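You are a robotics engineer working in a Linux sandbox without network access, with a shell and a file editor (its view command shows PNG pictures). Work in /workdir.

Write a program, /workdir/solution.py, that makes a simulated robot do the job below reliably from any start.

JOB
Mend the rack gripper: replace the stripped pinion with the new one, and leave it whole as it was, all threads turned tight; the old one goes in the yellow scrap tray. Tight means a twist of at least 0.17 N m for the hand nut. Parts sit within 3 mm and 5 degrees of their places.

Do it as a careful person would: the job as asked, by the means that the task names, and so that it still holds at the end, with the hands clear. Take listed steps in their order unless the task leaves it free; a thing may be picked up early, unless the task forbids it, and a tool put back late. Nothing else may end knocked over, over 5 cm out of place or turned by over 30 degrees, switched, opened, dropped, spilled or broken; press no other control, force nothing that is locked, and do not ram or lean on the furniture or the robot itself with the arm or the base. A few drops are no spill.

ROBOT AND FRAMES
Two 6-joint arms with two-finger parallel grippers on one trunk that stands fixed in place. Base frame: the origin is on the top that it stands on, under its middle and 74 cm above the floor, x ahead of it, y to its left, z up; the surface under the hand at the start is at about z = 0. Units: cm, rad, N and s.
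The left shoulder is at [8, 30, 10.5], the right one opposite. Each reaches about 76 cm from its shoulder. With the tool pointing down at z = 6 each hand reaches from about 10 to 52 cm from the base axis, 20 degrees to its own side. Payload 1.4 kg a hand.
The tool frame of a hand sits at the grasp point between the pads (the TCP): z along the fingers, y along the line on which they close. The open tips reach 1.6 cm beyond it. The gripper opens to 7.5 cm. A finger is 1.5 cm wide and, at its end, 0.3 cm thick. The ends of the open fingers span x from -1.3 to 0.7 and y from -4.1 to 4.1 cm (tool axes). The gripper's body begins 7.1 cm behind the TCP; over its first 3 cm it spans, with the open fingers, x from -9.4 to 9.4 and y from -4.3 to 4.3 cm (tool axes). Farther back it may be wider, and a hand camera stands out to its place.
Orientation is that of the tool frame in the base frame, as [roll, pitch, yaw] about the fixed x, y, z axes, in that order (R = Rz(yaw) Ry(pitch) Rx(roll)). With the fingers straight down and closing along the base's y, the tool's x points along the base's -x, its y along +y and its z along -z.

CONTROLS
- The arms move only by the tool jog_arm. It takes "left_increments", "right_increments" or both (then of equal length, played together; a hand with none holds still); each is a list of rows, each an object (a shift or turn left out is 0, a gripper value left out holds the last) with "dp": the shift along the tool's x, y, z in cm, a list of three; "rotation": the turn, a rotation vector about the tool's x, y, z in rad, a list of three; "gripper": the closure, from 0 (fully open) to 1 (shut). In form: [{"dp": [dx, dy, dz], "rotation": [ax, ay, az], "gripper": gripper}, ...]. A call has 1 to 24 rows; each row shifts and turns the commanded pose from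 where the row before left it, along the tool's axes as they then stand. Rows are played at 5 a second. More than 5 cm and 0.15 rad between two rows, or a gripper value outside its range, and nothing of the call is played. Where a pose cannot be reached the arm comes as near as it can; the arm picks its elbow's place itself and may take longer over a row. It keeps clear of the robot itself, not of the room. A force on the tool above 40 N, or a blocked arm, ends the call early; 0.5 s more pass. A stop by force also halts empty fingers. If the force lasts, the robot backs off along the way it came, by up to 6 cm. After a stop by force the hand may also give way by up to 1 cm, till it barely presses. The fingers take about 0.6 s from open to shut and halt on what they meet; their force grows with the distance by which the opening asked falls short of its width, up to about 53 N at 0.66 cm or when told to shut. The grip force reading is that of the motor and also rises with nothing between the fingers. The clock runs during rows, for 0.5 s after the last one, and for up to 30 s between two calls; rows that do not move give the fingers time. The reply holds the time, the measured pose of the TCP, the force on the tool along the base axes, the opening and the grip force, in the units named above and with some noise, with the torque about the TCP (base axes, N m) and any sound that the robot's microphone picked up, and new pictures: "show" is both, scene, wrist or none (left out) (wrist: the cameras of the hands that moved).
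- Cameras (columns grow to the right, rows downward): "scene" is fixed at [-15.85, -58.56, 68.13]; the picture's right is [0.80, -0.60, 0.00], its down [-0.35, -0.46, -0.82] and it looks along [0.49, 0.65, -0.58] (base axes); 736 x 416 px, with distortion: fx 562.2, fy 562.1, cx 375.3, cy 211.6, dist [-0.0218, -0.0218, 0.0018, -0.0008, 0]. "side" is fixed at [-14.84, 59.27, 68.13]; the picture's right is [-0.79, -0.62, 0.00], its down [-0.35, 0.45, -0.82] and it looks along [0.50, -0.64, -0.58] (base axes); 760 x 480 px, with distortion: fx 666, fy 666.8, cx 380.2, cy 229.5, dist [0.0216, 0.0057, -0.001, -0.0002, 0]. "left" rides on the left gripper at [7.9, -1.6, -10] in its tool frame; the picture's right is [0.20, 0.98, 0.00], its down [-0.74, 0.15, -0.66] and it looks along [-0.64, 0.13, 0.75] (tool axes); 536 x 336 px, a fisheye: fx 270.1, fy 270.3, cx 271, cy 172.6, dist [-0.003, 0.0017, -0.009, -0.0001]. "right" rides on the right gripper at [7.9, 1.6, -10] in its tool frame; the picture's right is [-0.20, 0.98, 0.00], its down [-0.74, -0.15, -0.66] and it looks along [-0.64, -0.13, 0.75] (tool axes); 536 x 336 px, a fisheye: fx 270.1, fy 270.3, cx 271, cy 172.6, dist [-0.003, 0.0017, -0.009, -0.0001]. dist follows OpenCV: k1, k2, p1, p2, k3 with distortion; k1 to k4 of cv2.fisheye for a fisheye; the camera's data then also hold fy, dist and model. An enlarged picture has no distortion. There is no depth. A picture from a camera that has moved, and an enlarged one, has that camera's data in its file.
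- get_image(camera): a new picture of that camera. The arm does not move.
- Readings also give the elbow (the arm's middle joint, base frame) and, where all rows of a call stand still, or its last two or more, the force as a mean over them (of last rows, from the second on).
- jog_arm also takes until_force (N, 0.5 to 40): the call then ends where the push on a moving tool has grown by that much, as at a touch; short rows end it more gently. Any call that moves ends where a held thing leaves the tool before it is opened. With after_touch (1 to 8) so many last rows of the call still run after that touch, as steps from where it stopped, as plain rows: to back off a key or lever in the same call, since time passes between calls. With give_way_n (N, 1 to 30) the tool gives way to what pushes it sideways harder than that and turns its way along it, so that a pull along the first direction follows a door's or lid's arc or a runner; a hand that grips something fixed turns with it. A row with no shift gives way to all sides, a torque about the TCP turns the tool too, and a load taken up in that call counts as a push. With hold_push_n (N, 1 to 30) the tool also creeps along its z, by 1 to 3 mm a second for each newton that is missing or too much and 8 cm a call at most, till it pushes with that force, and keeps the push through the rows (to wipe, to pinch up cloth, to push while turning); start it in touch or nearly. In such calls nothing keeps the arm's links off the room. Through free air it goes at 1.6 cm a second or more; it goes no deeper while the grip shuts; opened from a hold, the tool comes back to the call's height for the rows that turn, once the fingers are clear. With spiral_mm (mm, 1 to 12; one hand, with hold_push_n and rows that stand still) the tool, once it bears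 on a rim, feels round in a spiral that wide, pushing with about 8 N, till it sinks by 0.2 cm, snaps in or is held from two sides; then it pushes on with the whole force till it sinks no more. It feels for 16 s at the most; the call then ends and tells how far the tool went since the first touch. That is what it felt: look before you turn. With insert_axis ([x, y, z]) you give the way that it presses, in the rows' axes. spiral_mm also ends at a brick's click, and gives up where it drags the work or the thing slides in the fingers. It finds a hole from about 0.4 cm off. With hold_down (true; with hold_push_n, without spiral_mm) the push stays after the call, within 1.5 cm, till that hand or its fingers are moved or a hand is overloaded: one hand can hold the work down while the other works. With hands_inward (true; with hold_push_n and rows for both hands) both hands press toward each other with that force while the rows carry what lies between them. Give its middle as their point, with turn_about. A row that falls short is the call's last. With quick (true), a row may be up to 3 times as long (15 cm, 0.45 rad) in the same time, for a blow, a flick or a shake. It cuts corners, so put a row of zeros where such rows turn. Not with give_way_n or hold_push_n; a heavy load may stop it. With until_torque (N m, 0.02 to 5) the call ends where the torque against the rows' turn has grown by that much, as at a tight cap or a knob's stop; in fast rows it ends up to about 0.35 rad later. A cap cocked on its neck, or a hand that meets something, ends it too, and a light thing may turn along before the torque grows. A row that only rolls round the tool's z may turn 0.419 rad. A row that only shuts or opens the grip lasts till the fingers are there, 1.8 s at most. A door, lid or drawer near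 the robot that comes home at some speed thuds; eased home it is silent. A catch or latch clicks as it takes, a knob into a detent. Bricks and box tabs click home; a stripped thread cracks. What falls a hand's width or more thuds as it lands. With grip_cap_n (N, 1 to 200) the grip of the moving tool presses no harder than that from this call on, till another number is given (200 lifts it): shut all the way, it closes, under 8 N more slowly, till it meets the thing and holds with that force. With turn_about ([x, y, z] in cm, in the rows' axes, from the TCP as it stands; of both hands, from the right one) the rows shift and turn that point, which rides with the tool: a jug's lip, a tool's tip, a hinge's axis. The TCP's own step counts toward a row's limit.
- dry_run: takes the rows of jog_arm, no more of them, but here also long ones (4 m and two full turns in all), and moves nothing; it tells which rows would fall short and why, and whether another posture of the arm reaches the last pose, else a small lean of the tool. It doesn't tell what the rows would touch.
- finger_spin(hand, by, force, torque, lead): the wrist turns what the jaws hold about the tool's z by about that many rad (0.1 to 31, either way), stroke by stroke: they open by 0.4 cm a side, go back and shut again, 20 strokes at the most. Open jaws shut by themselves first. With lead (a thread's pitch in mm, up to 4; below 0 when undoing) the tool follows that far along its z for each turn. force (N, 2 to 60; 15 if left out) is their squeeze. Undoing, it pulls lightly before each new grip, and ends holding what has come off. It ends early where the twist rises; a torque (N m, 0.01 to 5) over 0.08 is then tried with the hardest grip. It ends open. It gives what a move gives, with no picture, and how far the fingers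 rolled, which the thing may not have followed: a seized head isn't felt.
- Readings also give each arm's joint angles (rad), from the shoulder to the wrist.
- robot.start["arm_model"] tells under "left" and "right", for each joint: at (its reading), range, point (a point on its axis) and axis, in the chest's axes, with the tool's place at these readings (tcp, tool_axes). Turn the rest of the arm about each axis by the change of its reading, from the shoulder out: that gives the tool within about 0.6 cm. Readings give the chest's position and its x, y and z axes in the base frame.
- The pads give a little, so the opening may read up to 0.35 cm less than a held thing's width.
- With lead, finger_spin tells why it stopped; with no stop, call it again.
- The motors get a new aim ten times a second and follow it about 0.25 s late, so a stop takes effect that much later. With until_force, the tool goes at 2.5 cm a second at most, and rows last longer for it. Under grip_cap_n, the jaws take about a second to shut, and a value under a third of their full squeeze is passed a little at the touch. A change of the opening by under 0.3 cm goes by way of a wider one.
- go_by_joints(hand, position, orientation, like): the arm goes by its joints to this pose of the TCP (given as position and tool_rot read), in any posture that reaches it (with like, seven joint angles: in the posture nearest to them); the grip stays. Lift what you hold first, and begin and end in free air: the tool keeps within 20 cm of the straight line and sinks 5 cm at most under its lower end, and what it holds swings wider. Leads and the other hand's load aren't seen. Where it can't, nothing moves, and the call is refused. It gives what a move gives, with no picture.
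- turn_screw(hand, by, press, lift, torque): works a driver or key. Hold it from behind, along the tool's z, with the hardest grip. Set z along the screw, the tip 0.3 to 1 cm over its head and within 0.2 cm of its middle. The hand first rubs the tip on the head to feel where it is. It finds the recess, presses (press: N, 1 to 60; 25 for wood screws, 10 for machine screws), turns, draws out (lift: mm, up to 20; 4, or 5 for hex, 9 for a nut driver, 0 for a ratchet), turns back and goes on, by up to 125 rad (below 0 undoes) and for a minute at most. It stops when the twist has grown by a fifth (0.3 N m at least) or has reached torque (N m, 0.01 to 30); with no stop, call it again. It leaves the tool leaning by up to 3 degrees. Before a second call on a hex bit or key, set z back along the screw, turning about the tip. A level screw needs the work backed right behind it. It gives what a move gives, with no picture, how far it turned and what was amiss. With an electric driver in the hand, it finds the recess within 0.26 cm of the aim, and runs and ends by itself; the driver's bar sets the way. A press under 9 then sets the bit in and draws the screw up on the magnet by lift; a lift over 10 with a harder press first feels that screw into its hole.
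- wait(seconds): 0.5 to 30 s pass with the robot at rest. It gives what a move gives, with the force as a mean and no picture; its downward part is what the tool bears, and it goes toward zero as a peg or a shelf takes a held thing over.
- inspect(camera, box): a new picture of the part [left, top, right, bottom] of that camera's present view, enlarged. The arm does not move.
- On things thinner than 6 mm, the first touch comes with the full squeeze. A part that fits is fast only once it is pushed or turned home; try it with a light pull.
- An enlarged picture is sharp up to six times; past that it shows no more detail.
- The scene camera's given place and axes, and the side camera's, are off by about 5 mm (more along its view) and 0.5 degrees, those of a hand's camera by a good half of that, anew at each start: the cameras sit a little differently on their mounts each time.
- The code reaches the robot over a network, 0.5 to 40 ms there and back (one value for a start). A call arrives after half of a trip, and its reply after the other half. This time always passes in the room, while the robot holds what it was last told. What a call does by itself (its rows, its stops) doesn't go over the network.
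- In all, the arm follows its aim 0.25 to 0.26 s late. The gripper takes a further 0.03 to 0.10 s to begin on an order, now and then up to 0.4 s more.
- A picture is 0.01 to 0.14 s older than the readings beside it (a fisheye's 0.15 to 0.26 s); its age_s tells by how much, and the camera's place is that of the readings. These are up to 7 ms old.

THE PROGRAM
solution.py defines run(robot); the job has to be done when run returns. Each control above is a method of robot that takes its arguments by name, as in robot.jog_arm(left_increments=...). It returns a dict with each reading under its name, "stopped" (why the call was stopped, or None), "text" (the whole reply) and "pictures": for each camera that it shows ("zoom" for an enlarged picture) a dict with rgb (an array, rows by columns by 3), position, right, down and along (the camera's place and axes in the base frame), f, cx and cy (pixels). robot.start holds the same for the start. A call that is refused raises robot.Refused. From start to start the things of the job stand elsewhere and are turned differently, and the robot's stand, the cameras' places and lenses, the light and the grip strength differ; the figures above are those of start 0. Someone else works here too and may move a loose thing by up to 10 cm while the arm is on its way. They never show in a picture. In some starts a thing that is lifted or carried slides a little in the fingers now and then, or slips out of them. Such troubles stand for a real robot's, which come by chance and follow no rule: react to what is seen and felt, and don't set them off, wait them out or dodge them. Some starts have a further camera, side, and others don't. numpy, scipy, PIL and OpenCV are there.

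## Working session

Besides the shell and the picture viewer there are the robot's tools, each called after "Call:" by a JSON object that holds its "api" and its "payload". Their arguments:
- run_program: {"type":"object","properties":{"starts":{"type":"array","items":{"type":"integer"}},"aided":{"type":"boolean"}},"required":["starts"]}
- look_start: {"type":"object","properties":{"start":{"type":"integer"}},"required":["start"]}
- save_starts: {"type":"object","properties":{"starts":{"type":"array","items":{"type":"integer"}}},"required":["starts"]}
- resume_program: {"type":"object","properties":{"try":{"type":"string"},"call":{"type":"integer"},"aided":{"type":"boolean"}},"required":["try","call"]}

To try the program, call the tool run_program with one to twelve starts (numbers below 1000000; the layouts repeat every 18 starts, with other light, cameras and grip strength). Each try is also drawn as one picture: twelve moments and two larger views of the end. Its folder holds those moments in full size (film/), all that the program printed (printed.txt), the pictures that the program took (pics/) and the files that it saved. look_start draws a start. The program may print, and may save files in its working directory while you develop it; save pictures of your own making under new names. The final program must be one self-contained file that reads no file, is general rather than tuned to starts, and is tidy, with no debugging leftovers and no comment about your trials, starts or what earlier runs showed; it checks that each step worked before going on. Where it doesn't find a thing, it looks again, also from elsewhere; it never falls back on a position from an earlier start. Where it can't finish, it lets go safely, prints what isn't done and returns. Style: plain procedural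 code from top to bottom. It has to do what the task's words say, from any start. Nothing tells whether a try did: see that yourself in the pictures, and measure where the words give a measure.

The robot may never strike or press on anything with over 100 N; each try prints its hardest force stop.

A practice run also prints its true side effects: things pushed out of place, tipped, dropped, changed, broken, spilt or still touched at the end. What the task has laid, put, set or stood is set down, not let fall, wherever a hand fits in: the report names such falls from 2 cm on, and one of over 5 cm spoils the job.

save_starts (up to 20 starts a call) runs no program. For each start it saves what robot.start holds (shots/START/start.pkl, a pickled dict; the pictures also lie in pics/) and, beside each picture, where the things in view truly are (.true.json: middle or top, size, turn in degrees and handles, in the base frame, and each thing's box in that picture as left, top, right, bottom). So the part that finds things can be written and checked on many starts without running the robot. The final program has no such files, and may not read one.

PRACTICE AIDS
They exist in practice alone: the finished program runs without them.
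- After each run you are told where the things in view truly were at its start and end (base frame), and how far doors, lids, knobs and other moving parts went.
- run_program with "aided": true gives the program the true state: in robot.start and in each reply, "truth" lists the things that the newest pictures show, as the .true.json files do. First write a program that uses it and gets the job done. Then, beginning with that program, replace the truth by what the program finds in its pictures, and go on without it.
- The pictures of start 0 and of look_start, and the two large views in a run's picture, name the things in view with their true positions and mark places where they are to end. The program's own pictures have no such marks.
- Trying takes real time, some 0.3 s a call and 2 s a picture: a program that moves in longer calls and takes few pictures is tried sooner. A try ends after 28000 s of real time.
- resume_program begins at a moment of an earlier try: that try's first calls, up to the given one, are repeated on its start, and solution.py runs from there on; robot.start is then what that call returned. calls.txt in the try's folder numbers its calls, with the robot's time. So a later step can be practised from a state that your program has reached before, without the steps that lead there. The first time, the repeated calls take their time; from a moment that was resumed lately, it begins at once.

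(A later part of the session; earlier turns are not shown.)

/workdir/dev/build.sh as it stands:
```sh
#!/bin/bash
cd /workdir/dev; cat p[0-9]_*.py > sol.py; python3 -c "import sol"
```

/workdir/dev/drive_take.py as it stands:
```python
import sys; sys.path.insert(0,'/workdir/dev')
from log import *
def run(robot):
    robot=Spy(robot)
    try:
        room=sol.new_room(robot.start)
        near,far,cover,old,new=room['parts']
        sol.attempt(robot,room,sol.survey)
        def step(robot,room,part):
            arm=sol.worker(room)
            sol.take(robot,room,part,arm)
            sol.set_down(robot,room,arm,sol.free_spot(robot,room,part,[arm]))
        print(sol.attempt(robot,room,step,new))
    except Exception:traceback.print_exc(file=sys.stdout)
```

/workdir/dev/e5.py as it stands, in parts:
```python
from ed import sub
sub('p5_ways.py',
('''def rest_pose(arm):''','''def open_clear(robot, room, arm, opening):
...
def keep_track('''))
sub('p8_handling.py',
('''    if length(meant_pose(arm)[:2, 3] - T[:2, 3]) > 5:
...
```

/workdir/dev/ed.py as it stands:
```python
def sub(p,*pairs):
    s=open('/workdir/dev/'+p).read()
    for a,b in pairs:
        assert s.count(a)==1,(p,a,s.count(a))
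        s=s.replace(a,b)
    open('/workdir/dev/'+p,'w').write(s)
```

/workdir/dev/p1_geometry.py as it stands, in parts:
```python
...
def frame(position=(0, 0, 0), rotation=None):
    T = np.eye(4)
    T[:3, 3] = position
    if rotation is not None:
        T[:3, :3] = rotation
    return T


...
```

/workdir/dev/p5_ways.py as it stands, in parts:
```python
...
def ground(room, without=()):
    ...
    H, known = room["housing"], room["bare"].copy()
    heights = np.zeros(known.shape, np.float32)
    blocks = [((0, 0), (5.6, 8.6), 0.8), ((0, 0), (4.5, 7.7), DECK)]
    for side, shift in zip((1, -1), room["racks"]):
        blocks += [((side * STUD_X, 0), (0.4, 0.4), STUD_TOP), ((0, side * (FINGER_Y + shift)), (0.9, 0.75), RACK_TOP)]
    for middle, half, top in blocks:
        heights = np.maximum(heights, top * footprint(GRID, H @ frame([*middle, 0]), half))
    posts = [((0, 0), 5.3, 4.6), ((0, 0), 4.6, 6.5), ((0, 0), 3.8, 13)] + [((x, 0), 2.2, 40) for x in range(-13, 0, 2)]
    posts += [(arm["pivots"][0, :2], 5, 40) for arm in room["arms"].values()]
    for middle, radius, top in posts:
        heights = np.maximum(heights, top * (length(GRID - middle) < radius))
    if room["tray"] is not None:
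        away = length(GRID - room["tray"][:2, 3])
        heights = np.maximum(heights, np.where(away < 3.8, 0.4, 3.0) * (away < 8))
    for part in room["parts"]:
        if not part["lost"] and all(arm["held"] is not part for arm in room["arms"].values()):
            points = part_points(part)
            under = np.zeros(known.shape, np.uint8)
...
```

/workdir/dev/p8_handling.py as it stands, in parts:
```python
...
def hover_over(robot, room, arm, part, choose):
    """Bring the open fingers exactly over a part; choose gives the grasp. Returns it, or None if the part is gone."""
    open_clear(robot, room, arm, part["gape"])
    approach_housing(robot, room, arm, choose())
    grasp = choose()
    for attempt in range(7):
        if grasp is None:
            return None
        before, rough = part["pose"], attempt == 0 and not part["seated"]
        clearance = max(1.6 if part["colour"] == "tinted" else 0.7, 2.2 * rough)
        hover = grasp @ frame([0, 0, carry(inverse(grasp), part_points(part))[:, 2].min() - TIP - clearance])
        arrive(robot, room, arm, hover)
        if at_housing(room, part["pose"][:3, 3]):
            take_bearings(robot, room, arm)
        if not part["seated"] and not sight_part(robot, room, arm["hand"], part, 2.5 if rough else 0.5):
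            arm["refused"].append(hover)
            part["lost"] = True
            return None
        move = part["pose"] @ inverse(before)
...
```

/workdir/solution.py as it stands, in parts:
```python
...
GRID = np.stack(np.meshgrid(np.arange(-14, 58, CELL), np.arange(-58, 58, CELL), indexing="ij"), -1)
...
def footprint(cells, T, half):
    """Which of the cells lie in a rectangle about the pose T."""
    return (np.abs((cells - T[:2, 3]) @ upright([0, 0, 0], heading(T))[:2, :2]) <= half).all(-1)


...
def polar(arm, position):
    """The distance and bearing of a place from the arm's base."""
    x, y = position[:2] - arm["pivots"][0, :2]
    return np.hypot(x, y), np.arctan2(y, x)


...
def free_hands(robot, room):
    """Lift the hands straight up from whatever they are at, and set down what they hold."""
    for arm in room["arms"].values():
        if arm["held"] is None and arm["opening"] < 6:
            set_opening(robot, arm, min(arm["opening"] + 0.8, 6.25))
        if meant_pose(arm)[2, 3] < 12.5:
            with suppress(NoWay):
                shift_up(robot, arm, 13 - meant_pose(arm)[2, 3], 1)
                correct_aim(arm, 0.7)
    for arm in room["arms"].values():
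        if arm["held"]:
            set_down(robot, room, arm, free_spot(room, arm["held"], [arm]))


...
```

Call:
{"api": "resume_program", "payload": {"try": "032_start111", "call": 42}}

```text
start 111: the program ran to its end; ended at 70 s after 6 calls; force stops 0; side effects: none; picture: runs/033_start111/film.png
truly, at the start (base frame, cm): finger rack middle [24.7, 1.8, 7.0], turned -90.0 degrees; finger rack middle [23.3, -1.8, 7.0], turned 90.0 degrees; new pinion middle [0.7, 19.0, 1.2], turned 170.0 degrees; gear cover middle [24.0, 0.0, 5.6], turned -90.0 degrees; hand nut middle [20.7, 0.0, 6.6], turned -90.0 degrees; hand nut middle [27.3, 0.0, 6.6], turned -90.0 degrees; stripped pinion middle [24.0, 0.0, 5.3], turned -90.0 degrees; yellow scrap tray top [18.4, -20.3, 0.4], turned -79.0 degrees; scrap tray middle [18.4, -20.3, 1.5], turned -79.0 degrees; leaflet middle [46.1, -11.8, 13.3], turned -90.0 degrees; steel parts dish middle [58.0, 50.0, 2.1], turned -90.0 degrees; gripper housing middle [24.0, 0.0, 3.6], turned -90.0 degrees; parts bin middle [57.0, -52.0, 6.3], turned -94.0 degrees
truly, at the end (base frame, cm): finger rack middle [24.7, 1.8, 7.0], turned -90.0 degrees; finger rack middle [23.3, -1.8, 7.0], turned 90.0 degrees; new pinion middle [0.7, 19.0, 1.2], turned 170.0 degrees; gear cover middle [24.0, 0.0, 5.6], turned -90.0 degrees; hand nut middle [20.7, 0.0, 6.6], turned -90.0 degrees; hand nut middle [27.3, 0.0, 6.6], turned -90.0 degrees; stripped pinion middle [24.0, 0.0, 5.3], turned -90.0 degrees; yellow scrap tray top [18.4, -20.3, 0.4], turned -79.0 degrees; scrap tray middle [18.4, -20.3, 1.5], turned -79.0 degrees; gripper housing middle [24.0, 0.0, 3.6], turned -90.0 degrees; leaflet middle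 [46.1, -11.8, 13.3], turned -90.0 degrees; parts bin middle [57.0, -52.0, 6.3], turned -94.0 degrees
clock: 67.3
left_position: [1.33, 16.35, 6.36]
left_tool_rot: [-3.037, 0.056, 2.258]
left_force: [-0.7, -2.8, 4.6]
left_mean force: [-1.02, -2.43, 4.64]
left_moment: [0.08, 0.0, -0.01]
left_opening: 2.77
left_grasp_force: 0.0
left_joint angles: [1.644, -0.497, 0.0, 2.436, 1.089, 1.532, 0.759]
left_elbow: [6.81, 40.6, 33.7]
right_position: [25.55, -31.61, 15.12]
right_tool_rot: [-3.115, 0.042, -3.126]
right_force: [-1.2, 0.0, -0.8]
right_mean force: [-1.01, 0.14, -0.47]
right_moment: [-0.01, 0.0, -0.03]
right_opening: 7.49
right_grasp_force: 0.0
right_joint angles: [-0.049, -0.157, 0.0, 1.859, 1.396, 1.593, -0.065]
right_elbow: [3.92, -29.91, 36.61]
left joints allow a turn about the tool's z of: [0.698, -0.349]
chest position: [0.0, 0.02, 10.49]
chest axes: [[1.0, 0.0, 0.0], [0.0, 1.0, 0.0], [0.0, 0.0, 1.0]]
clock: 69.8
left_position: [1.34, 16.36, 6.35]
left_tool_rot: [-3.037, 0.056, 2.258]
left_force: [-0.5, -1.8, 4.1]
left_mean force: [-0.96, -2.47, 4.11]
left_moment: [0.09, 0.02, -0.01]
left_opening: 2.77
left_grasp_force: 0.0
left_joint angles: [1.644, -0.497, 0.0, 2.436, 1.089, 1.532, 0.759]
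left_elbow: [6.81, 40.6, 33.7]
right_position: [25.55, -31.61, 15.13]
right_tool_rot: [-3.115, 0.042, -3.126]
right_force: [-1.0, -0.6, 0.0]
right_mean force: [-0.74, 0.31, -0.57]
right_moment: [-0.02, 0.01, -0.03]
right_opening: 7.49
right_grasp_force: 0.1
right_joint angles: [-0.049, -0.157, 0.0, 1.859, 1.396, 1.593, -0.065]
right_elbow: [3.92, -29.91, 36.61]
chest position: [0.0, 0.02, 10.49]
chest axes: [[1.0, 0.0, 0.0], [0.0, 1.0, 0.0], [0.0, 0.0, 1.0]]
```

```bash
cd /workdir && cp dev/old/v26/sol.py solution.py; ls runs/033*
```

```text
calls.txt
film
film.png
pics
printed.txt
solution.py
z_left.png
z_scene.png
z_side.png
zz_scene.png
zz_side.png
```

```bash
cd /workdir && python3 -c "
import cv2,numpy as np
a=[cv2.imread('runs/033_start111/'+n) for n in('zz_side.png','zz_scene.png','z_left.png')]
a=[cv2.resize(x,(int(x.shape[1]*520/x.shape[0]),520)) for x in a]
cv2.imwrite('v/near.png',np.hstack(a))"
```

```text
(no output)
```

View /workdir/v/near.png

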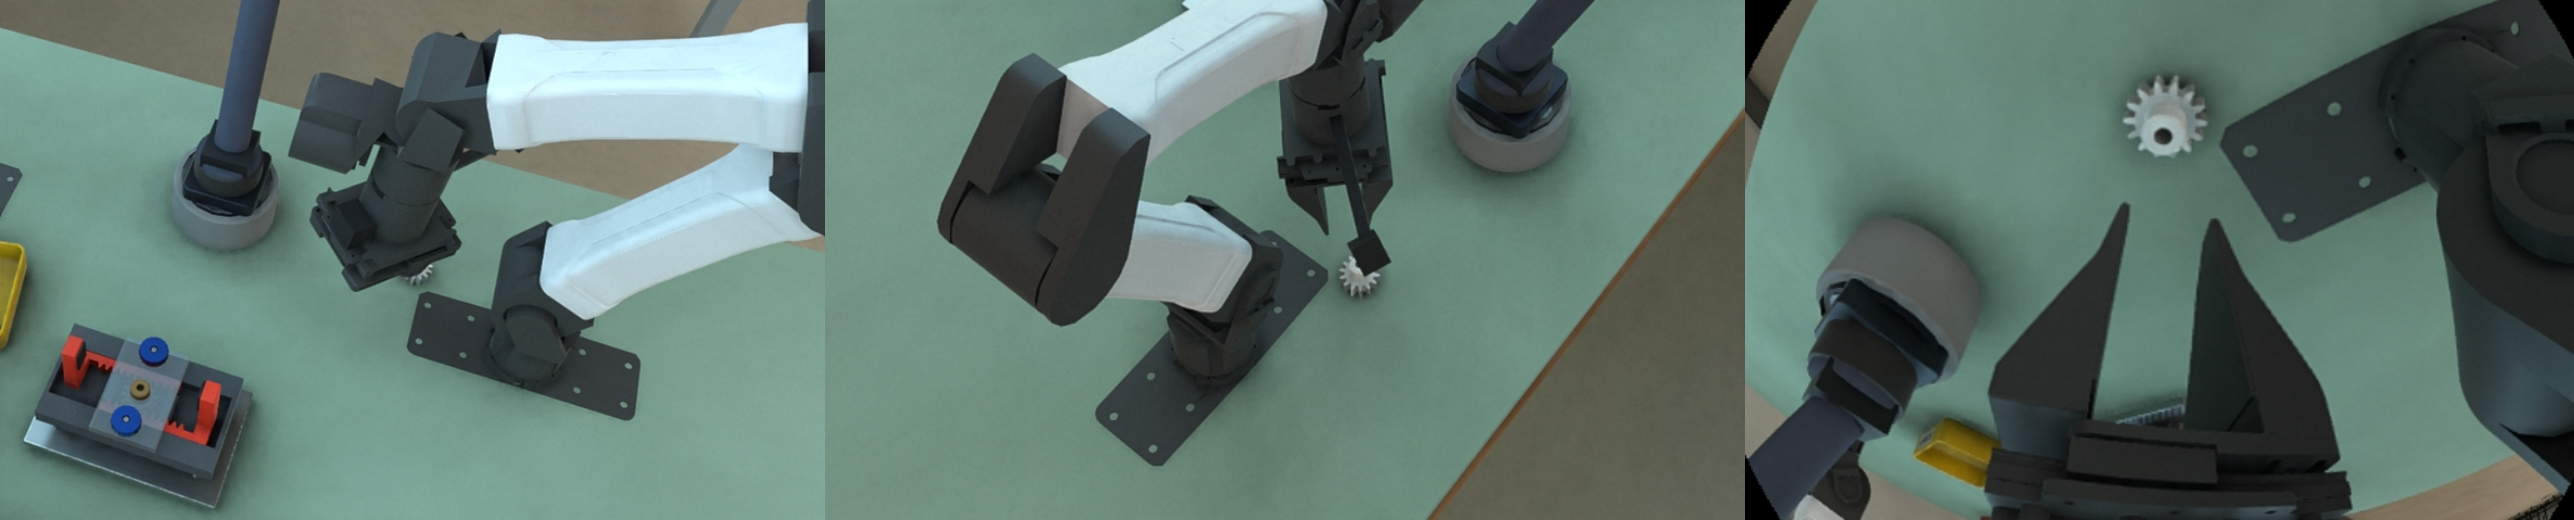

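```bash
cd /workdir/dev && python3 - <<'EOF'
from ed import sub
sub('p5_ways.py',
('''    posts += [(arm["pivots"][0, :2], 5, 40) for arm in room["arms"].values()]
''','''    for arm in room["arms"].values():
        posts.append((arm["pivots"][0, :2], 5, 40))
        heights = np.maximum(heights, 6.5 * footprint(GRID, frame(arm["pivots"][0]), (3.7, 10.1)))
'''))
sub('p8_handling.py',
('''        clearance = max(1.6 if part["colour"] == "tinted" else 0.7, 2.2 * rough)
''','''        by_base = polar(arm, before[:3, 3])[0] < 15
        clearance = max(1.6 if part["colour"] == "tinted" else 0.7, (5.5 if by_base else 2.2) * rough)
'''))
EOF
grep -n "def footprint" -A6 p1_geometry.py; bash build.sh; awk 'length>120{print FILENAME": "FNR": "$0}' p[0-9]*.py; cp drive_take.py ../solution.py
```

```text
(no output)
```

Call:
{"api": "run_program", "payload": {"starts": [111,39,75,3], "aided": true}}

```text
start 111: the program ran to its end; ended at 142 s after 81 calls; force stops 0; side effects: none; picture: runs/034_start111/film.png
truly, at the start (base frame, cm): finger rack middle [24.7, 1.8, 7.0], turned -90.0 degrees; finger rack middle [23.3, -1.8, 7.0], turned 90.0 degrees; new pinion middle [0.7, 19.0, 1.2], turned 170.0 degrees; gear cover middle [24.0, 0.0, 5.6], turned -90.0 degrees; hand nut middle [20.7, 0.0, 6.6], turned -90.0 degrees; hand nut middle [27.3, 0.0, 6.6], turned -90.0 degrees; stripped pinion middle [24.0, 0.0, 5.3], turned -90.0 degrees; yellow scrap tray top [18.4, -20.3, 0.4], turned -79.0 degrees; scrap tray middle [18.4, -20.3, 1.5], turned -79.0 degrees; leaflet middle [46.1, -11.8, 13.3], turned -90.0 degrees; steel parts dish middle [58.0, 50.0, 2.1], turned -90.0 degrees; gripper housing middle [24.0, 0.0, 3.6], turned -90.0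 degrees; parts bin middle [57.0, -52.0, 6.3], turned -94.0 degrees
truly, at the end (base frame, cm): finger rack middle [24.7, 1.8, 7.0], turned -90.0 degrees; finger rack middle [23.3, -1.8, 7.0], turned 90.0 degrees; new pinion middle [14.6, -0.3, 1.2], turned -117.0 degrees; gear cover middle [24.0, 0.0, 5.6], turned -90.0 degrees; hand nut middle [20.7, 0.0, 6.6], turned -90.0 degrees; hand nut middle [27.3, 0.0, 6.6], turned -90.0 degrees; stripped pinion middle [24.0, 0.0, 5.3], turned -90.0 degrees; yellow scrap tray top [18.4, -20.3, 0.4], turned -79.0 degrees; gripper housing middle [24.0, 0.0, 3.6], turned -90.0 degrees; scrap tray middle [18.4, -20.3, 1.5], turned -79.0 degrees; leaflet middle [46.1, -11.8, 13.3], turned -90.0 degrees; steel parts dish middle [58.0, 50.0, 2.1], turned -90.0 degrees
True

start 39: the program ran to its end; ended at 71 s after 50 calls; force stops 0; side effects: none; picture: runs/034_start39/film.png
truly, at the start (base frame, cm): finger rack middle [24.7, 1.8, 7.0], turned -90.0 degrees; finger rack middle [23.3, -1.8, 7.0], turned 90.0 degrees; new pinion middle [0.7, 19.0, 1.2], turned 170.0 degrees; gear cover middle [24.0, 0.0, 5.6], turned -90.0 degrees; hand nut middle [20.7, 0.0, 6.6], turned -90.0 degrees; hand nut middle [27.3, 0.0, 6.6], turned -90.0 degrees; stripped pinion middle [24.0, 0.0, 5.3], turned -90.0 degrees; yellow scrap tray top [18.4, -20.3, 0.4], turned -79.0 degrees; scrap tray middle [18.4, -20.3, 1.5], turned -79.0 degrees; leaflet middle [46.1, -11.8, 13.3], turned -90.0 degrees; steel parts dish middle [58.0, 50.0, 2.1], turned -90.0 degrees; gripper housing middle [24.0, 0.0, 3.6], turned -90.0 degrees; parts bin middle [57.0, -52.0, 6.3], turned -94.0 degrees
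truly, at the end (base frame, cm): finger rack middle [24.7, 1.8, 7.0], turned -90.0 degrees; finger rack middle [23.3, -1.8, 7.0], turned 90.0 degrees; new pinion middle [0.7, 19.0, 1.2], turned 170.0 degrees; gear cover middle [24.0, 0.0, 5.6], turned -90.0 degrees; hand nut middle [20.7, 0.0, 6.6], turned -90.0 degrees; hand nut middle [27.3, 0.0, 6.6], turned -90.0 degrees; stripped pinion middle [24.0, 0.0, 5.3], turned -90.0 degrees; yellow scrap tray top [18.4, -20.3, 0.4], turned -79.0 degrees; gripper housing middle [24.0, 0.0, 3.6], turned -90.0 degrees; scrap tray middle [18.4, -20.3, 1.5], turned -79.0 degrees; leaflet middle [46.1, -11.8, 13.3], turned -90.0 degrees; parts bin middle [57.0, -52.0, 6.3], turned -94.0 degrees
Trouble: neither hand can get at the new pinion
Trouble: neither hand can get at the new pinion
Trouble: neither hand can get at the new pinion
Trouble: neither hand can get at the new pinion
Trouble: neither hand can get at the new pinion
Trouble: neither hand can get at the new pinion
Trouble: neither hand can get at the new pinion
Trouble: neither hand can get at the new pinion
Trouble: neither hand can get at the new pinion
Trouble: neither hand can get at the new pinion
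False

start 75: the program ran to its end; ended at 79 s after 50 calls; force stops 0; side effects: none; picture: runs/034_start75/film.png
truly, at the start (base frame, cm): finger rack middle [24.7, 1.8, 7.0], turned -90.0 degrees; finger rack middle [23.3, -1.8, 7.0], turned 90.0 degrees; new pinion middle [0.7, 19.0, 1.2], turned 170.0 degrees; gear cover middle [24.0, 0.0, 5.6], turned -90.0 degrees; hand nut middle [20.7, 0.0, 6.6], turned -90.0 degrees; hand nut middle [27.3, 0.0, 6.6], turned -90.0 degrees; stripped pinion middle [24.0, 0.0, 5.3], turned -90.0 degrees; yellow scrap tray top [18.4, -20.3, 0.4], turned -79.0 degrees; scrap tray middle [18.4, -20.3, 1.5], turned -79.0 degrees; leaflet middle [46.1, -11.8, 13.3], turned -90.0 degrees; steel parts dish middle [58.0, 50.0, 2.1], turned -90.0 degrees; gripper housing middle [24.0, 0.0, 3.6], turned -90.0 degrees; parts bin middle [57.0, -52.0, 6.3], turned -94.0 degrees
truly, at the end (base frame, cm): finger rack middle [24.7, 1.8, 7.0], turned -90.0 degrees; finger rack middle [23.3, -1.8, 7.0], turned 90.0 degrees; new pinion middle [0.7, 19.0, 1.2], turned 170.0 degrees; gear cover middle [24.0, 0.0, 5.6], turned -90.0 degrees; hand nut middle [20.7, 0.0, 6.6], turned -90.0 degrees; hand nut middle [27.3, 0.0, 6.6], turned -90.0 degrees; stripped pinion middle [24.0, 0.0, 5.3], turned -90.0 degrees; yellow scrap tray top [18.4, -20.3, 0.4], turned -79.0 degrees; gripper housing middle [24.0, 0.0, 3.6], turned -90.0 degrees; scrap tray middle [18.4, -20.3, 1.5], turned -79.0 degrees; leaflet middle [46.1, -11.8, 13.3], turned -90.0 degrees; parts bin middle [57.0, -52.0, 6.3], turned -94.0 degrees
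Trouble: neither hand can get at the new pinion
Trouble: neither hand can get at the new pinion
Trouble: neither hand can get at the new pinion
Trouble: neither hand can get at the new pinion
Trouble: neither hand can get at the new pinion
Trouble: neither hand can get at the new pinion
Trouble: neither hand can get at the new pinion
Trouble: neither hand can get at the new pinion
Trouble: neither hand can get at the new pinion
Trouble: neither hand can get at the new pinion
False

start 3: the program ran to its end; ended at 132 s after 78 calls; force stops 0; side effects: none; picture: runs/034_start3/film.png
truly, at the start (base frame, cm): finger rack middle [24.7, 1.8, 7.0], turned -90.0 degrees; finger rack middle [23.3, -1.8, 7.0], turned 90.0 degrees; new pinion middle [0.7, 19.0, 1.2], turned 170.0 degrees; gear cover middle [24.0, 0.0, 5.6], turned -90.0 degrees; hand nut middle [20.7, 0.0, 6.6], turned -90.0 degrees; hand nut middle [27.3, 0.0, 6.6], turned -90.0 degrees; stripped pinion middle [24.0, 0.0, 5.3], turned -90.0 degrees; yellow scrap tray top [18.4, -20.3, 0.4], turned -79.0 degrees; scrap tray middle [18.4, -20.3, 1.5], turned -79.0 degrees; leaflet middle [46.1, -11.8, 13.3], turned -90.0 degrees; steel parts dish middle [58.0, 50.0, 2.1], turned -90.0 degrees; gripper housing middle [24.0, 0.0, 3.6], turned -90.0 degrees; parts bin middle [57.0, -52.0, 6.3], turned -94.0 degrees
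truly, at the end (base frame, cm): finger rack middle [24.7, 1.8, 7.0], turned -90.0 degrees; finger rack middle [23.3, -1.8, 7.0], turned 90.0 degrees; new pinion middle [14.6, -0.3, 1.2], turned -165.0 degrees; gear cover middle [24.0, 0.0, 5.6], turned -90.0 degrees; hand nut middle [20.7, 0.0, 6.6], turned -90.0 degrees; hand nut middle [27.3, 0.0, 6.6], turned -90.0 degrees; stripped pinion middle [24.0, 0.0, 5.3], turned -90.0 degrees; yellow scrap tray top [18.4, -20.3, 0.4], turned -79.0 degrees; gripper housing middle [24.0, 0.0, 3.6], turned -90.0 degrees; scrap tray middle [18.4, -20.3, 1.5], turned -79.0 degrees; leaflet middle [46.1, -11.8, 13.3], turned -90.0 degrees; steel parts dish middle [58.0, 50.0, 2.1], turned -90.0 degrees
True
```

```bash
cd /workdir && cp dev/old/v26/sol.py solution.py; for s in 111 39 75 3; do echo == $s; awk '/pick_up/{f=1} f{print} /spot new/{exit}' runs/034_start$s/log.txt | grep -v " joints \|TEXT left hand would" | cut -c1-110 | head -30; done
```

```text
== 111
 26    37 pick_up left new pinion 0.4 False
 28    49     travel right [ 25.   -31.48  15.  ] y-0.0 t180.0 err [-0.21 -0.22  0.09 -0.18 -0.02 -0.06]
 29    55     travel left [22.07  3.16 15.5 ] y-59.1 t180.0 err [-0.08  0.14 -0.19  0.61 -0.01  0.23]
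 30    55 calibrated left q0.85 [24.12 -0.27  0.  ] y-1.8 t0.0 [24.0, 0.0, 3.6] y-90 t0 [-30.35  29.64 -26.71 
 32    58       dry True [ 2.46 17.66  2.79] y-73.9 t153.0 r 12.9 roll 0.56
 32    58 pick_up left new pinion 0 False
 33    58       dry True [ 2.46 17.66  2.79] y-73.9 t153.0 r 12.9 roll 0.56
 34    58       dry True [ 2.46 17.66  2.79] y-73.9 t153.0 r 12.9 roll 0.56
 36    70     arrive left [ 3.33 14.65  8.93] y-73.9 t153.0 err [ 0.07 -0.16  0.03 -0.1   0.26 -0.11]
 37    70   sight left new pinion True q0.91 c1.00 [ 0.09 17.65  0.36] y1.7 t0.0 true [0.7, 19.0, 1.2] y170 t0
 38    70       dry True [ 0.09 17.65  3.26] y-75.4 t180.0 r 13.7 roll 0.70
 39    75     arrive left [ 0.09 17.65  5.06] y-75.4 t180.0 err [-0.04 -0.1  -0.   -0.23  0.18 -0.15]
 40    75   sight left new pinion True q0.91 c1.00 [-0.25 17.31  0.8 ] y1.7 t0.0 true [0.7, 19.0, 1.2] y170 t0
 41    77     arrive left [-0.25 17.31  5.5 ] y-75.4 t180.0 err [ 0.13  0.12 -0.09  0.29 -0.5  -0.03]
 42    77   sight left new pinion True q0.88 c1.00 [-0.25 17.27  0.78] y1.7 t0.0 true [0.7, 19.0, 1.2] y170 t0
 43    79     glide left [-0.25 17.27  3.68] y-75.4 t180.0 err [ 0.02 -0.12  0.09 -0.31 -0.23  0.07] F[-0.9, 0
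 45    81     glide left [-0.25 17.27  4.48] y-75.4 t180.0 err [ 0.16  0.17 -0.08 -0.33 -0.35  0.01] F[-0.4, -
 45    81 spot new pinion [11.6  4.   0. ] y-1.8 t0.0
== 39
== 75
== 3
 26    37 pick_up left new pinion 0.4 True
 28    47     travel right [ 24.99 -31.52  15.  ] y-0.0 t180.0 err [-0.16 -0.11 -0.06 -0.47  0.45  0.11]
 29    53     travel left [21.7   3.45 15.5 ] y-59.4 t180.0 err [-0.08  0.05 -0.07  0.59  0.24  0.14]
 30    53 calibrated left q0.80 [23.74  0.01  0.  ] y-1.0 t0.0 [24.0, 0.0, 3.6] y-90 t0 [-25.3   13.85  -6.83 
 32    56       dry True [ 0.58 17.4   2.9 ] y-48.2 t180.0 r 13.7 roll 1.14
 33    56       dry True [ 0.58 17.4   2.9 ] y-48.2 t180.0 r 13.7 roll 1.14
 35    64     arrive left [ 0.58 17.4   9.5 ] y-48.2 t180.0 err [ 0.15 -0.1   0.08 -0.81 -0.02 -0.09]
 36    64   sight left new pinion True q0.93 c1.00 [-0.02 17.96  0.55] y2.6 t0.0 true [0.7, 19.0, 1.2] y170 t0
 37    64       dry True [-0.02 17.96  3.45] y-74.6 t180.0 r 13.4 roll 0.73
 38    69     arrive left [-0.02 17.96  5.25] y-74.6 t180.0 err [ 0.01  0.01 -0.06  0.45  0.17 -0.01]
 39    69   sight left new pinion True q0.91 c1.00 [-0.25 17.8   0.55] y2.5 t0.0 true [0.7, 19.0, 1.2] y170 t0
 40    71     arrive left [-0.25 17.8   5.25] y-74.6 t180.0 err [-0.03 -0.04 -0.01  0.17 -0.05 -0.08]
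 41    71   sight left new pinion True q0.91 c1.00 [-0.22 17.78  0.53] y2.6 t0.0 true [0.7, 19.0, 1.2] y170 t0
 42    73     glide left [-0.22 17.78  3.43] y-74.6 t180.0 err [-0.08 -0.16  0.05 -0.2  -0.02 -0.03] F[-0.5, -
 44    75     glide left [-0.22 17.78  4.23] y-74.6 t180.0 err [ 0.1   0.27 -0.16  0.01 -0.38 -0.21] F[0.1, -0
 44    75 spot new pinion [14.   3.2  0. ] y-1.0 t0.0
```

```bash
cd /workdir/dev && python3 - <<'EOF'
from ed import sub
sub('p5_ways.py',
('''    for arm in room["arms"].values():
        posts.append((arm["pivots"][0, :2], 5, 40))
        heights = np.maximum(heights, 6.5 * footprint(GRID, frame(arm["pivots"][0]), (3.7, 10.1)))
''','''    posts += [(arm["pivots"][0, :2], 5, 40) for arm in room["arms"].values()]
'''))
EOF
bash build.sh; cp drive_take.py ../solution.py
```

```text
(no output)
```

Call:
{"api": "run_program", "payload": {"starts": [111,39,75,57], "aided": true}}

```text
start 111: the program ran to its end; ended at 143 s after 98 calls; force stops 1, the hardest at 44 N; side effects: none; picture: runs/035_start111/film.png
truly, at the start (base frame, cm): finger rack middle [24.7, 1.8, 7.0], turned -90.0 degrees; finger rack middle [23.3, -1.8, 7.0], turned 90.0 degrees; new pinion middle [0.7, 19.0, 1.2], turned 170.0 degrees; gear cover middle [24.0, 0.0, 5.6], turned -90.0 degrees; hand nut middle [20.7, 0.0, 6.6], turned -90.0 degrees; hand nut middle [27.3, 0.0, 6.6], turned -90.0 degrees; stripped pinion middle [24.0, 0.0, 5.3], turned -90.0 degrees; yellow scrap tray top [18.4, -20.3, 0.4], turned -79.0 degrees; scrap tray middle [18.4, -20.3, 1.5], turned -79.0 degrees; leaflet middle [46.1, -11.8, 13.3], turned -90.0 degrees; steel parts dish middle [58.0, 50.0, 2.1], turned -90.0 degrees; gripper housing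 middle [24.0, 0.0, 3.6], turned -90.0 degrees; parts bin middle [57.0, -52.0, 6.3], turned -94.0 degrees
truly, at the end (base frame, cm): finger rack middle [24.7, 1.8, 7.0], turned -90.0 degrees; finger rack middle [23.3, -1.8, 7.0], turned 90.0 degrees; new pinion middle [14.5, -0.2, 1.2], turned 90.0 degrees; gear cover middle [24.0, 0.0, 5.6], turned -90.0 degrees; hand nut middle [20.7, 0.0, 6.6], turned -90.0 degrees; hand nut middle [27.3, 0.0, 6.6], turned -90.0 degrees; stripped pinion middle [24.0, 0.0, 5.3], turned -90.0 degrees; yellow scrap tray top [18.4, -20.3, 0.4], turned -79.0 degrees; gripper housing middle [24.0, 0.0, 3.6], turned -90.0 degrees; scrap tray middle [18.4, -20.3, 1.5], turned -79.0 degrees; leaflet middle [46.1, -11.8, 13.3], turned -90.0 degrees; steel parts dish middle [58.0, 50.0, 2.1], turned -90.0 degrees
Trouble: the left arm did not get there: stopped in row 5 (left hand): the force on the tool passed its limit at 44 N (the readings are from after the stop) (hand on the robot's body); the commanded pose is now the measured one
True

start 39: the program ran to its end; ended at 96 s after 84 calls; force stops 1, the hardest at 42 N; side effects: none; picture: runs/035_start39/film.png
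truly, at the start (base frame, cm): finger rack middle [24.7, 1.8, 7.0], turned -90.0 degrees; finger rack middle [23.3, -1.8, 7.0], turned 90.0 degrees; new pinion middle [0.7, 19.0, 1.2], turned 170.0 degrees; gear cover middle [24.0, 0.0, 5.6], turned -90.0 degrees; hand nut middle [20.7, 0.0, 6.6], turned -90.0 degrees; hand nut middle [27.3, 0.0, 6.6], turned -90.0 degrees; stripped pinion middle [24.0, 0.0, 5.3], turned -90.0 degrees; yellow scrap tray top [18.4, -20.3, 0.4], turned -79.0 degrees; scrap tray middle [18.4, -20.3, 1.5], turned -79.0 degrees; leaflet middle [46.1, -11.8, 13.3], turned -90.0 degrees; steel parts dish middle [58.0, 50.0, 2.1], turned -90.0 degrees; gripper housing middle [24.0, 0.0, 3.6], turned -90.0 degrees; parts bin middle [57.0, -52.0, 6.3], turned -94.0 degrees
truly, at the end (base frame, cm): finger rack middle [24.7, 1.8, 7.0], turned -90.0 degrees; finger rack middle [23.3, -1.8, 7.0], turned 90.0 degrees; new pinion middle [0.7, 19.0, 1.2], turned 170.0 degrees; gear cover middle [24.0, 0.0, 5.6], turned -90.0 degrees; hand nut middle [20.7, 0.0, 6.6], turned -90.0 degrees; hand nut middle [27.3, 0.0, 6.6], turned -90.0 degrees; stripped pinion middle [24.0, 0.0, 5.3], turned -90.0 degrees; yellow scrap tray top [18.4, -20.3, 0.4], turned -79.0 degrees; scrap tray middle [18.4, -20.3, 1.5], turned -79.0 degrees; leaflet middle [46.1, -11.8, 13.3], turned -90.0 degrees; gripper housing middle [24.0, 0.0, 3.6], turned -90.0 degrees; parts bin middle [57.0, -52.0, 6.3], turned -94.0 degrees
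Trouble: the left arm did not get there: stopped in row 6 (left hand): the force on the tool passed its limit at 42 N (the readings are from after the stop) (hand on the robot's body); the commanded pose is now the measured one
Trouble: neither hand can get at the new pinion
Trouble: the left hand has no clear way to [ 2.1 17.  10. ]
Trouble: the left hand has no clear way to [ 2.1 17.  10. ]
Trouble: the left hand has no clear way to [ 2.1 17.  10. ]
Trouble: the left hand has no clear way to [ 2.1 17.  10. ]
Trouble: the left hand has no clear way to [ 2.1 17.  10. ]
Trouble: the left hand has no clear way to [ 2.1 17.  10. ]
Trouble: the left hand has no clear way to [ 2.1 17.  10. ]
Trouble: the left hand has no clear way to [ 2.1 17.  10. ]
False

start 75: the program ran to its end; ended at 94 s after 68 calls; force stops 1, the hardest at 43 N; side effects: none; picture: runs/035_start75/film.png
truly, at the start (base frame, cm): finger rack middle [24.7, 1.8, 7.0], turned -90.0 degrees; finger rack middle [23.3, -1.8, 7.0], turned 90.0 degrees; new pinion middle [0.7, 19.0, 1.2], turned 170.0 degrees; gear cover middle [24.0, 0.0, 5.6], turned -90.0 degrees; hand nut middle [20.7, 0.0, 6.6], turned -90.0 degrees; hand nut middle [27.3, 0.0, 6.6], turned -90.0 degrees; stripped pinion middle [24.0, 0.0, 5.3], turned -90.0 degrees; yellow scrap tray top [18.4, -20.3, 0.4], turned -79.0 degrees; scrap tray middle [18.4, -20.3, 1.5], turned -79.0 degrees; leaflet middle [46.1, -11.8, 13.3], turned -90.0 degrees; steel parts dish middle [58.0, 50.0, 2.1], turned -90.0 degrees; gripper housing middle [24.0, 0.0, 3.6], turned -90.0 degrees; parts bin middle [57.0, -52.0, 6.3], turned -94.0 degrees
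truly, at the end (base frame, cm): finger rack middle [24.7, 1.8, 7.0], turned -90.0 degrees; finger rack middle [23.3, -1.8, 7.0], turned 90.0 degrees; new pinion middle [14.7, 9.8, 1.2], turned 167.0 degrees; gear cover middle [24.0, 0.0, 5.6], turned -90.0 degrees; hand nut middle [20.7, 0.0, 6.6], turned -90.0 degrees; hand nut middle [27.3, 0.0, 6.6], turned -90.0 degrees; stripped pinion middle [24.0, 0.0, 5.3], turned -90.0 degrees; yellow scrap tray top [18.4, -20.3, 0.4], turned -79.0 degrees; gripper housing middle [24.0, 0.0, 3.6], turned -90.0 degrees; scrap tray middle [18.4, -20.3, 1.5], turned -79.0 degrees; leaflet middle [46.1, -11.8, 13.3], turned -90.0 degrees; parts bin middle [57.0, -52.0, 6.3], turned -94.0 degrees
Trouble: the left arm did not get there: stopped in row 2 (left hand): the force on the tool passed its limit at 43 N (the readings are from after the stop) (hand on the robot's body); the commanded pose is now the measured one
True

start 57: the program ran to its end; ended at 75 s after 49 calls; force stops 0; side effects: none; picture: runs/035_start57/film.png
truly, at the start (base frame, cm): finger rack middle [24.7, 1.8, 7.0], turned -90.0 degrees; finger rack middle [23.3, -1.8, 7.0], turned 90.0 degrees; new pinion middle [0.7, 19.0, 1.2], turned 170.0 degrees; gear cover middle [24.0, 0.0, 5.6], turned -90.0 degrees; hand nut middle [20.7, 0.0, 6.6], turned -90.0 degrees; hand nut middle [27.3, 0.0, 6.6], turned -90.0 degrees; stripped pinion middle [24.0, 0.0, 5.3], turned -90.0 degrees; yellow scrap tray top [18.4, -20.3, 0.4], turned -79.0 degrees; scrap tray middle [18.4, -20.3, 1.5], turned -79.0 degrees; leaflet middle [46.1, -11.8, 13.3], turned -90.0 degrees; steel parts dish middle [58.0, 50.0, 2.1], turned -90.0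 degrees; gripper housing middle [24.0, 0.0, 3.6], turned -90.0 degrees; parts bin middle [57.0, -52.0, 6.3], turned -94.0 degrees
truly, at the end (base frame, cm): finger rack middle [24.7, 1.8, 7.0], turned -90.0 degrees; finger rack middle [23.3, -1.8, 7.0], turned 90.0 degrees; new pinion middle [14.5, 3.6, 1.2], turned 142.0 degrees; gear cover middle [24.0, 0.0, 5.6], turned -90.0 degrees; hand nut middle [20.7, 0.0, 6.6], turned -90.0 degrees; hand nut middle [27.3, 0.0, 6.6], turned -90.0 degrees; stripped pinion middle [24.0, 0.0, 5.3], turned -90.0 degrees; yellow scrap tray top [18.4, -20.3, 0.4], turned -79.0 degrees; gripper housing middle [24.0, 0.0, 3.6], turned -90.0 degrees; scrap tray middle [18.4, -20.3, 1.5], turned -79.0 degrees; leaflet middle [46.1, -11.8, 13.3], turned -90.0 degrees; parts bin middle [57.0, -52.0, 6.3], turned -94.0 degrees
True
```

```bash
cd /workdir && cp dev/old/v26/sol.py solution.py; for s in 111 39 75 57; do echo == $s; awk '/pick_up/{f=1} f{print} /spot new/{exit}' runs/035_start$s/log.txt | grep -v " joints \|TEXT left hand would\|dry False" | cut -c1-110 | head -30; done
```

```text
== 111
 27    36 pick_up left new pinion 0.4 True
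 29    47     travel right [ 25.   -31.48  15.  ] y-0.0 t180.0 err [-0.17 -0.26 -0.06 -0.22 -0.31  0.01]
 30    52     travel left [22.04  3.14 15.5 ] y-59.2 t180.0 err [-0.06  0.15 -0.18  0.55  0.09  0.19]
 31    52 calibrated left q0.85 [24.09 -0.3   0.  ] y-1.8 t0.0 [24.0, 0.0, 3.6] y-90 t0 [-28.56  31.76 -29.88 
 42    65     arrive left [ 2.33 18.12  9.5 ] y-48.2 t180.0 err [ 0.1  -0.16  0.12 -0.85  0.1  -0.28]
 43    65   sight left new pinion True q0.94 c1.00 [ 0.14 17.63  0.89] y1.7 t0.0 true [0.7, 19.0, 1.2] y170 t0
 44    65       dry True [ 0.14 17.63  3.79] y-49.8 t180.0 r 13.7 roll 1.14
 45    70     arrive left [ 0.14 17.63  5.59] y-49.8 t180.0 err [ 1.73  0.44  1.69  0.99 -4.85 -1.09]
 46    70   sight left new pinion True q0.91 c1.00 [-0.27 17.65  0.63] y1.7 t0.0 true [0.7, 19.0, 1.2] y170 t0
 47    70       dry True [-0.27 17.65  3.53] y-49.7 t180.0 r 13.9 roll 1.17
 48    71 STOPPED stopped in row 5 (left hand): the force on the tool passed its limit at 44 N (the readings a
 48    71 !!!!! the left arm did not get there: stopped in row 5 (left hand): the force on the tool passed its
 48    71 ===== trouble real 104
 50    74     glide left [ 2.15 17.69 13.  ] y-51.7 t172.6 err [-0.25  0.23 -0.88  1.74  0.82  0.5 ] F[1.0, 0.
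 51    74       dry True [-0.27 17.65  3.53] y-49.7 t180.0 r 13.9 roll 1.17
 51    74 pick_up left new pinion 0.4 True
 53    75       dry True [-0.27 17.65  3.53] y-49.7 t180.0 r 13.9 roll 1.17
 54    75       dry True [-0.27 17.65  3.53] y-49.7 t180.0 r 13.9 roll 1.17
 55    79     arrive left [-0.27 17.65 10.13] y-49.7 t180.0 err [-0.22 -0.13 -0.04  0.36  0.78  0.13]
 56    79   sight left new pinion True q0.93 c1.00 [-0.1  17.36  0.9 ] y1.7 t0.0 true [0.7, 19.0, 1.2] y170 t0
 57    79       dry True [-0.1  17.36  3.8 ] y-49.8 t180.0 r 14.1 roll 1.15
 58    82     arrive left [-0.1  17.36  5.6 ] y-49.8 t180.0 err [-0.09 -0.    0.02  0.07  0.11 -0.29]
 59    82   sight left new pinion True q0.94 c1.00 [-0.18 17.41  0.85] y1.6 t0.0 true [0.7, 19.0, 1.2] y170 t0
 60    84     glide left [-0.18 17.41  3.75] y-49.8 t180.0 err [-0.07 -0.29  0.06 -0.86  0.01  0.09] F[0.9, 0.
 62    86     glide left [-0.18 17.41  4.55] y-49.8 t180.0 err [ 0.05  0.13 -0.07 -0.25 -0.08  0.1 ] F[-0.8, 0
 62    86 spot new pinion [14.4 -0.4  0. ] y-1.8 t0.0
== 39
 24    36 pick_up left new pinion 0.4 True
 33    51     arrive left [ 1.43 19.36  9.5 ] y-47.7 t180.0 err [-0.07 -0.02  0.26 -0.53  0.13  0.18]
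 34    51   sight left new pinion True q0.91 c1.00 [-0.37 18.35  0.52] y4.8 t0.0 true [0.7, 19.0, 1.2] y170 t0
 35    51       dry True [-0.37 18.35  3.42] y-72.4 t180.0 r 13.3 roll 0.81
 36    55     arrive left [-0.37 18.35  5.22] y-72.4 t180.0 err [ 1.24  1.42  1.86  3.34 -3.51 -0.61]
 37    55   sight left new pinion True q0.92 c1.00 [-0.51 18.25  0.24] y4.8 t0.0 true [0.7, 19.0, 1.2] y170 t0
 38    55       dry True [-0.51 18.25  3.14] y-72.4 t180.0 r 13.4 roll 0.81
 39    57 STOPPED stopped in row 6 (left hand): the force on the tool passed its limit at 42 N (the readings a
 39    57 !!!!! the left arm did not get there: stopped in row 6 (left hand): the force on the tool passed its
 39    57 ===== trouble real 84
 41    60     glide left [ 0.95 19.94 13.  ] y-73.4 t174.5 err [-0.03  0.16 -0.6   0.03  0.42  0.03] F[1.0, 1.
 41    60 !!!!! neither hand can get at the new pinion | nuts [20.7, 0.0, 6.6] y-90 t0; [27.3, 0.0, 6.6] y-90 
 41    60 ===== trouble real 89
 45    64   sight scene new pinion True q0.92 c1.00 [ 1.43 19.35 -0.43] y3.7 t0.0 true [0.7, 19.0, 1.2] y170 t
 46    64 pick_up left new pinion 0.4 False
 48    67       dry True [ 1.52 19.04  2.85] y-73.4 t162.0 r 11.9 roll 0.68
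 49    67       dry True [ 1.52 19.04  2.85] y-73.4 t162.0 r 11.9 roll 0.68
 49    67 !!!!! the left hand has no clear way to [ 2.1 17.  10. ] | nuts [20.7, 0.0, 6.6] y-90 t0; [27.3, 0.0
 49    67 ===== trouble real 101
 51    69       dry True [ 1.52 19.04  2.85] y-73.4 t162.0 r 11.9 roll 0.68
 51    69 pick_up left new pinion 0.4 False
 53    71       dry True [ 1.52 19.04  2.85] y-73.4 t162.0 r 11.9 roll 0.68
 54    71       dry True [ 1.52 19.04  2.85] y-73.4 t162.0 r 11.9 roll 0.68
 54    71 !!!!! the left hand has no clear way to [ 2.1 17.  10. ] | nuts [20.7, 0.0, 6.6] y-90 t0; [27.3, 0.0
 54    71 ===== trouble real 107
 56    73       dry True [ 1.52 19.04  2.85] y-73.4 t162.0 r 11.9 roll 0.68
 56    73 pick_up left new pinion 0.4 False
 58    75       dry True [ 1.52 19.04  2.85] y-73.4 t162.0 r 11.9 roll 0.68
 59    75       dry True [ 1.52 19.04  2.85] y-73.4 t162.0 r 11.9 roll 0.68
 59    75 !!!!! the left hand has no clear way to [ 2.1 17.  10. ] | nuts [20.7, 0.0, 6.6] y-90 t0; [27.3, 0.0
== 75
 24    37 pick_up left new pinion 0.4 True
 28    42       dry True [ 1.23 19.38  2.9 ] y158.0 t180.0 r 11.6 roll -1.53
 31    42       dry True [ 1.23 19.38  2.9 ] y158.0 t180.0 r 11.6 roll -1.53
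 33    52     arrive left [ 1.23 19.38  9.5 ] y158.0 t180.0 err [-0.01 -0.1   0.2  -0.65  0.7   0.09]
 34    52   sight left new pinion True q0.87 c1.00 [-0.39 18.24  0.65] y4.7 t0.0 true [0.7, 19.0, 1.2] y170 t0
 35    52       dry True [-0.39 18.24  3.55] y-175.3 t180.0 r 13.4 roll -0.99
 36    57     arrive left [-0.39 18.24  5.35] y-175.3 t180.0 err [ 2.07  1.47  1.85  3.21 -6.    0.48]
 37    57   sight left new pinion True q0.91 c1.00 [-0.64 18.12  0.48] y4.5 t0.0 true [0.7, 19.0, 1.2] y170 t0
 38    57       dry True [-0.64 18.12  3.38] y-175.5 t180.0 r 13.6 roll -0.98
 39    59     arrive left [-0.64 18.12  5.18] y-175.5 t180.0 err [ 2.39  1.6   1.71  3.42 -6.53  0.31]
 40    59   sight left new pinion True q0.91 c1.00 [-0.49 18.18  0.26] y4.4 t0.0 true [0.7, 19.0, 1.2] y170 t0
 41    59       dry True [-0.49 18.18  3.16] y-175.6 t180.0 r 13.5 roll -0.99
 42    61 STOPPED stopped in row 2 (left hand): the force on the tool passed its limit at 43 N (the readings a
 42    61 !!!!! the left arm did not get there: stopped in row 2 (left hand): the force on the tool passed its
 42    61 ===== trouble real 90
 44    64     glide left [ 1.79 19.88 13.  ] y-175.0 t173.1 err [ 0.17 -0.22 -0.76 -0.47 -0.26 -0.29] F[0.3, 0
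 45    64       dry True [-0.49 18.18  3.16] y-175.6 t180.0 r 13.5 roll -0.99
 45    64 pick_up left new pinion 0.4 True
 47    65       dry True [-0.49 18.18  3.16] y-175.6 t180.0 r 13.5 roll -0.99
 48    65       dry True [-0.49 18.18  3.16] y-175.6 t180.0 r 13.5 roll -0.99
 49    68     arrive left [-0.49 18.18  9.76] y-175.6 t180.0 err [-0.29 -0.1  -0.19  0.48  0.31  0.14]
 50    68   sight left new pinion True q0.89 c1.00 [-0.48 18.29  0.58] y4.6 t0.0 true [0.7, 19.0, 1.2] y170 t0
 51    68       dry True [-0.48 18.29  3.48] y-175.4 t180.0 r 13.4 roll -0.99
 52    72     arrive left [-0.48 18.29  5.28] y-175.4 t180.0 err [-0.07  0.03  0.06  0.34 -0.16 -0.05]
 53    72   sight left new pinion True q0.90 c1.00 [-0.57 18.26  0.53] y4.6 t0.0 true [0.7, 19.0, 1.2] y170 t0
 54    74     glide left [-0.57 18.26  3.43] y-175.4 t180.0 err [ 0.05 -0.02 -0.11  0.07  0.03 -0.15] F[0.0, -
 56    76     glide left [-0.57 18.26  4.23] y-175.4 t180.0 err [ 0.21  0.13 -0.21 -0.3  -0.04 -0.03] F[-0.6, 
 56    76 spot new pinion [13.6  9.6  0. ] y1.3 t0.0
== 57
 25    37 pick_up left new pinion 0.4 True
 27    41       dry True [-0.7 20.3  2.9] y-73.6 t180.0 r 11.8 roll 0.89
 28    41       dry True [-0.7 20.3  2.9] y-73.6 t180.0 r 11.8 roll 0.89
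 30    51     arrive left [-0.7 20.3  9.5] y-73.6 t180.0 err [-0.12 -0.16  0.16 -0.87  0.08  0.18]
 31    51   sight left new pinion True q0.91 c1.00 [-0.48 18.48  0.43] y3.7 t0.0 true [0.7, 19.0, 1.2] y170 t0
 32    51       dry True [-0.48 18.48  3.33] y-73.5 t180.0 r 13.2 roll 0.80
 33    55     arrive left [-0.48 18.48  5.13] y-73.5 t180.0 err [-0.01  0.08 -0.08  0.74 -0.24 -0.05]
 34    55   sight left new pinion True q0.85 c1.00 [-0.55 18.44  0.4 ] y3.7 t0.0 true [0.7, 19.0, 1.2] y170 t0
 35    57     glide left [-0.55 18.44  3.3 ] y-73.5 t180.0 err [-0.1  -0.2   0.04 -0.47  0.2  -0.13] F[-0.4, 0
 37    59     glide left [-0.55 18.44  4.1 ] y-73.5 t180.0 err [ 0.09  0.26 -0.17  0.02 -0.23 -0.01] F[0.3, -0
 37    59 spot new pinion [13.2  3.2  0. ] y0.6 t0.0
```

```bash
cd /workdir && cat runs/0[012]*/log.txt | grep " arrive " | python3 -c "
import sys,re,numpy as np
z=[]
for l in sys.stdin:
    m=re.search(r'err \[(.*)\]',l)
    if m:z.append([float(x) for x in m.group(1).split()])
z=np.array(z);print(len(z),np.percentile(z[:,2],[0,1,50,99,99.8,100]),(z[:,2]>0.8).sum(),np.sort(z[:,2])[-15:])"; grep -n "def footprint" -A5 dev/p*.py; grep -n "ground(" dev/p*.py
```

```text
2933 [-0.49    -0.31     0.04     0.5168   0.78272  1.34   ] 5 [0.66 0.66 0.68 0.72 0.72 0.75 0.75 0.76 0.78 0.8  0.81 0.9  1.22 1.23
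 1.34]
dev/p3_vision.py:174:def footprint(cells, T, half):
dev/p3_vision.py-175-    """Which of the cells lie in a rectangle about the pose T."""
dev/p3_vision.py-176-    return (np.abs((cells - T[:2, 3]) @ upright([0, 0, 0], heading(T))[:2, :2]) <= half).all(-1)
dev/p3_vision.py-177-
dev/p3_vision.py-178-
dev/p3_vision.py-179-def colour_pattern(colour):
dev/p5_ways.py:15:def ground(room, without=()):
dev/p5_ways.py:70:    heights = ground(room, [part])
dev/p5_ways.py:124:    heights = np.maximum(ground(room) + 1.5, 5)
dev/p7_finding.py:71:        heights, eye = ground(room), picture["pose"][:3, 3]
dev/p8_handling.py:37:    spare = CELL * cv2.distanceTransform(((ground(room, [part]) == 0) & room["bare"]).astype(np.uint8), cv2.DIST_L2, 5)
```

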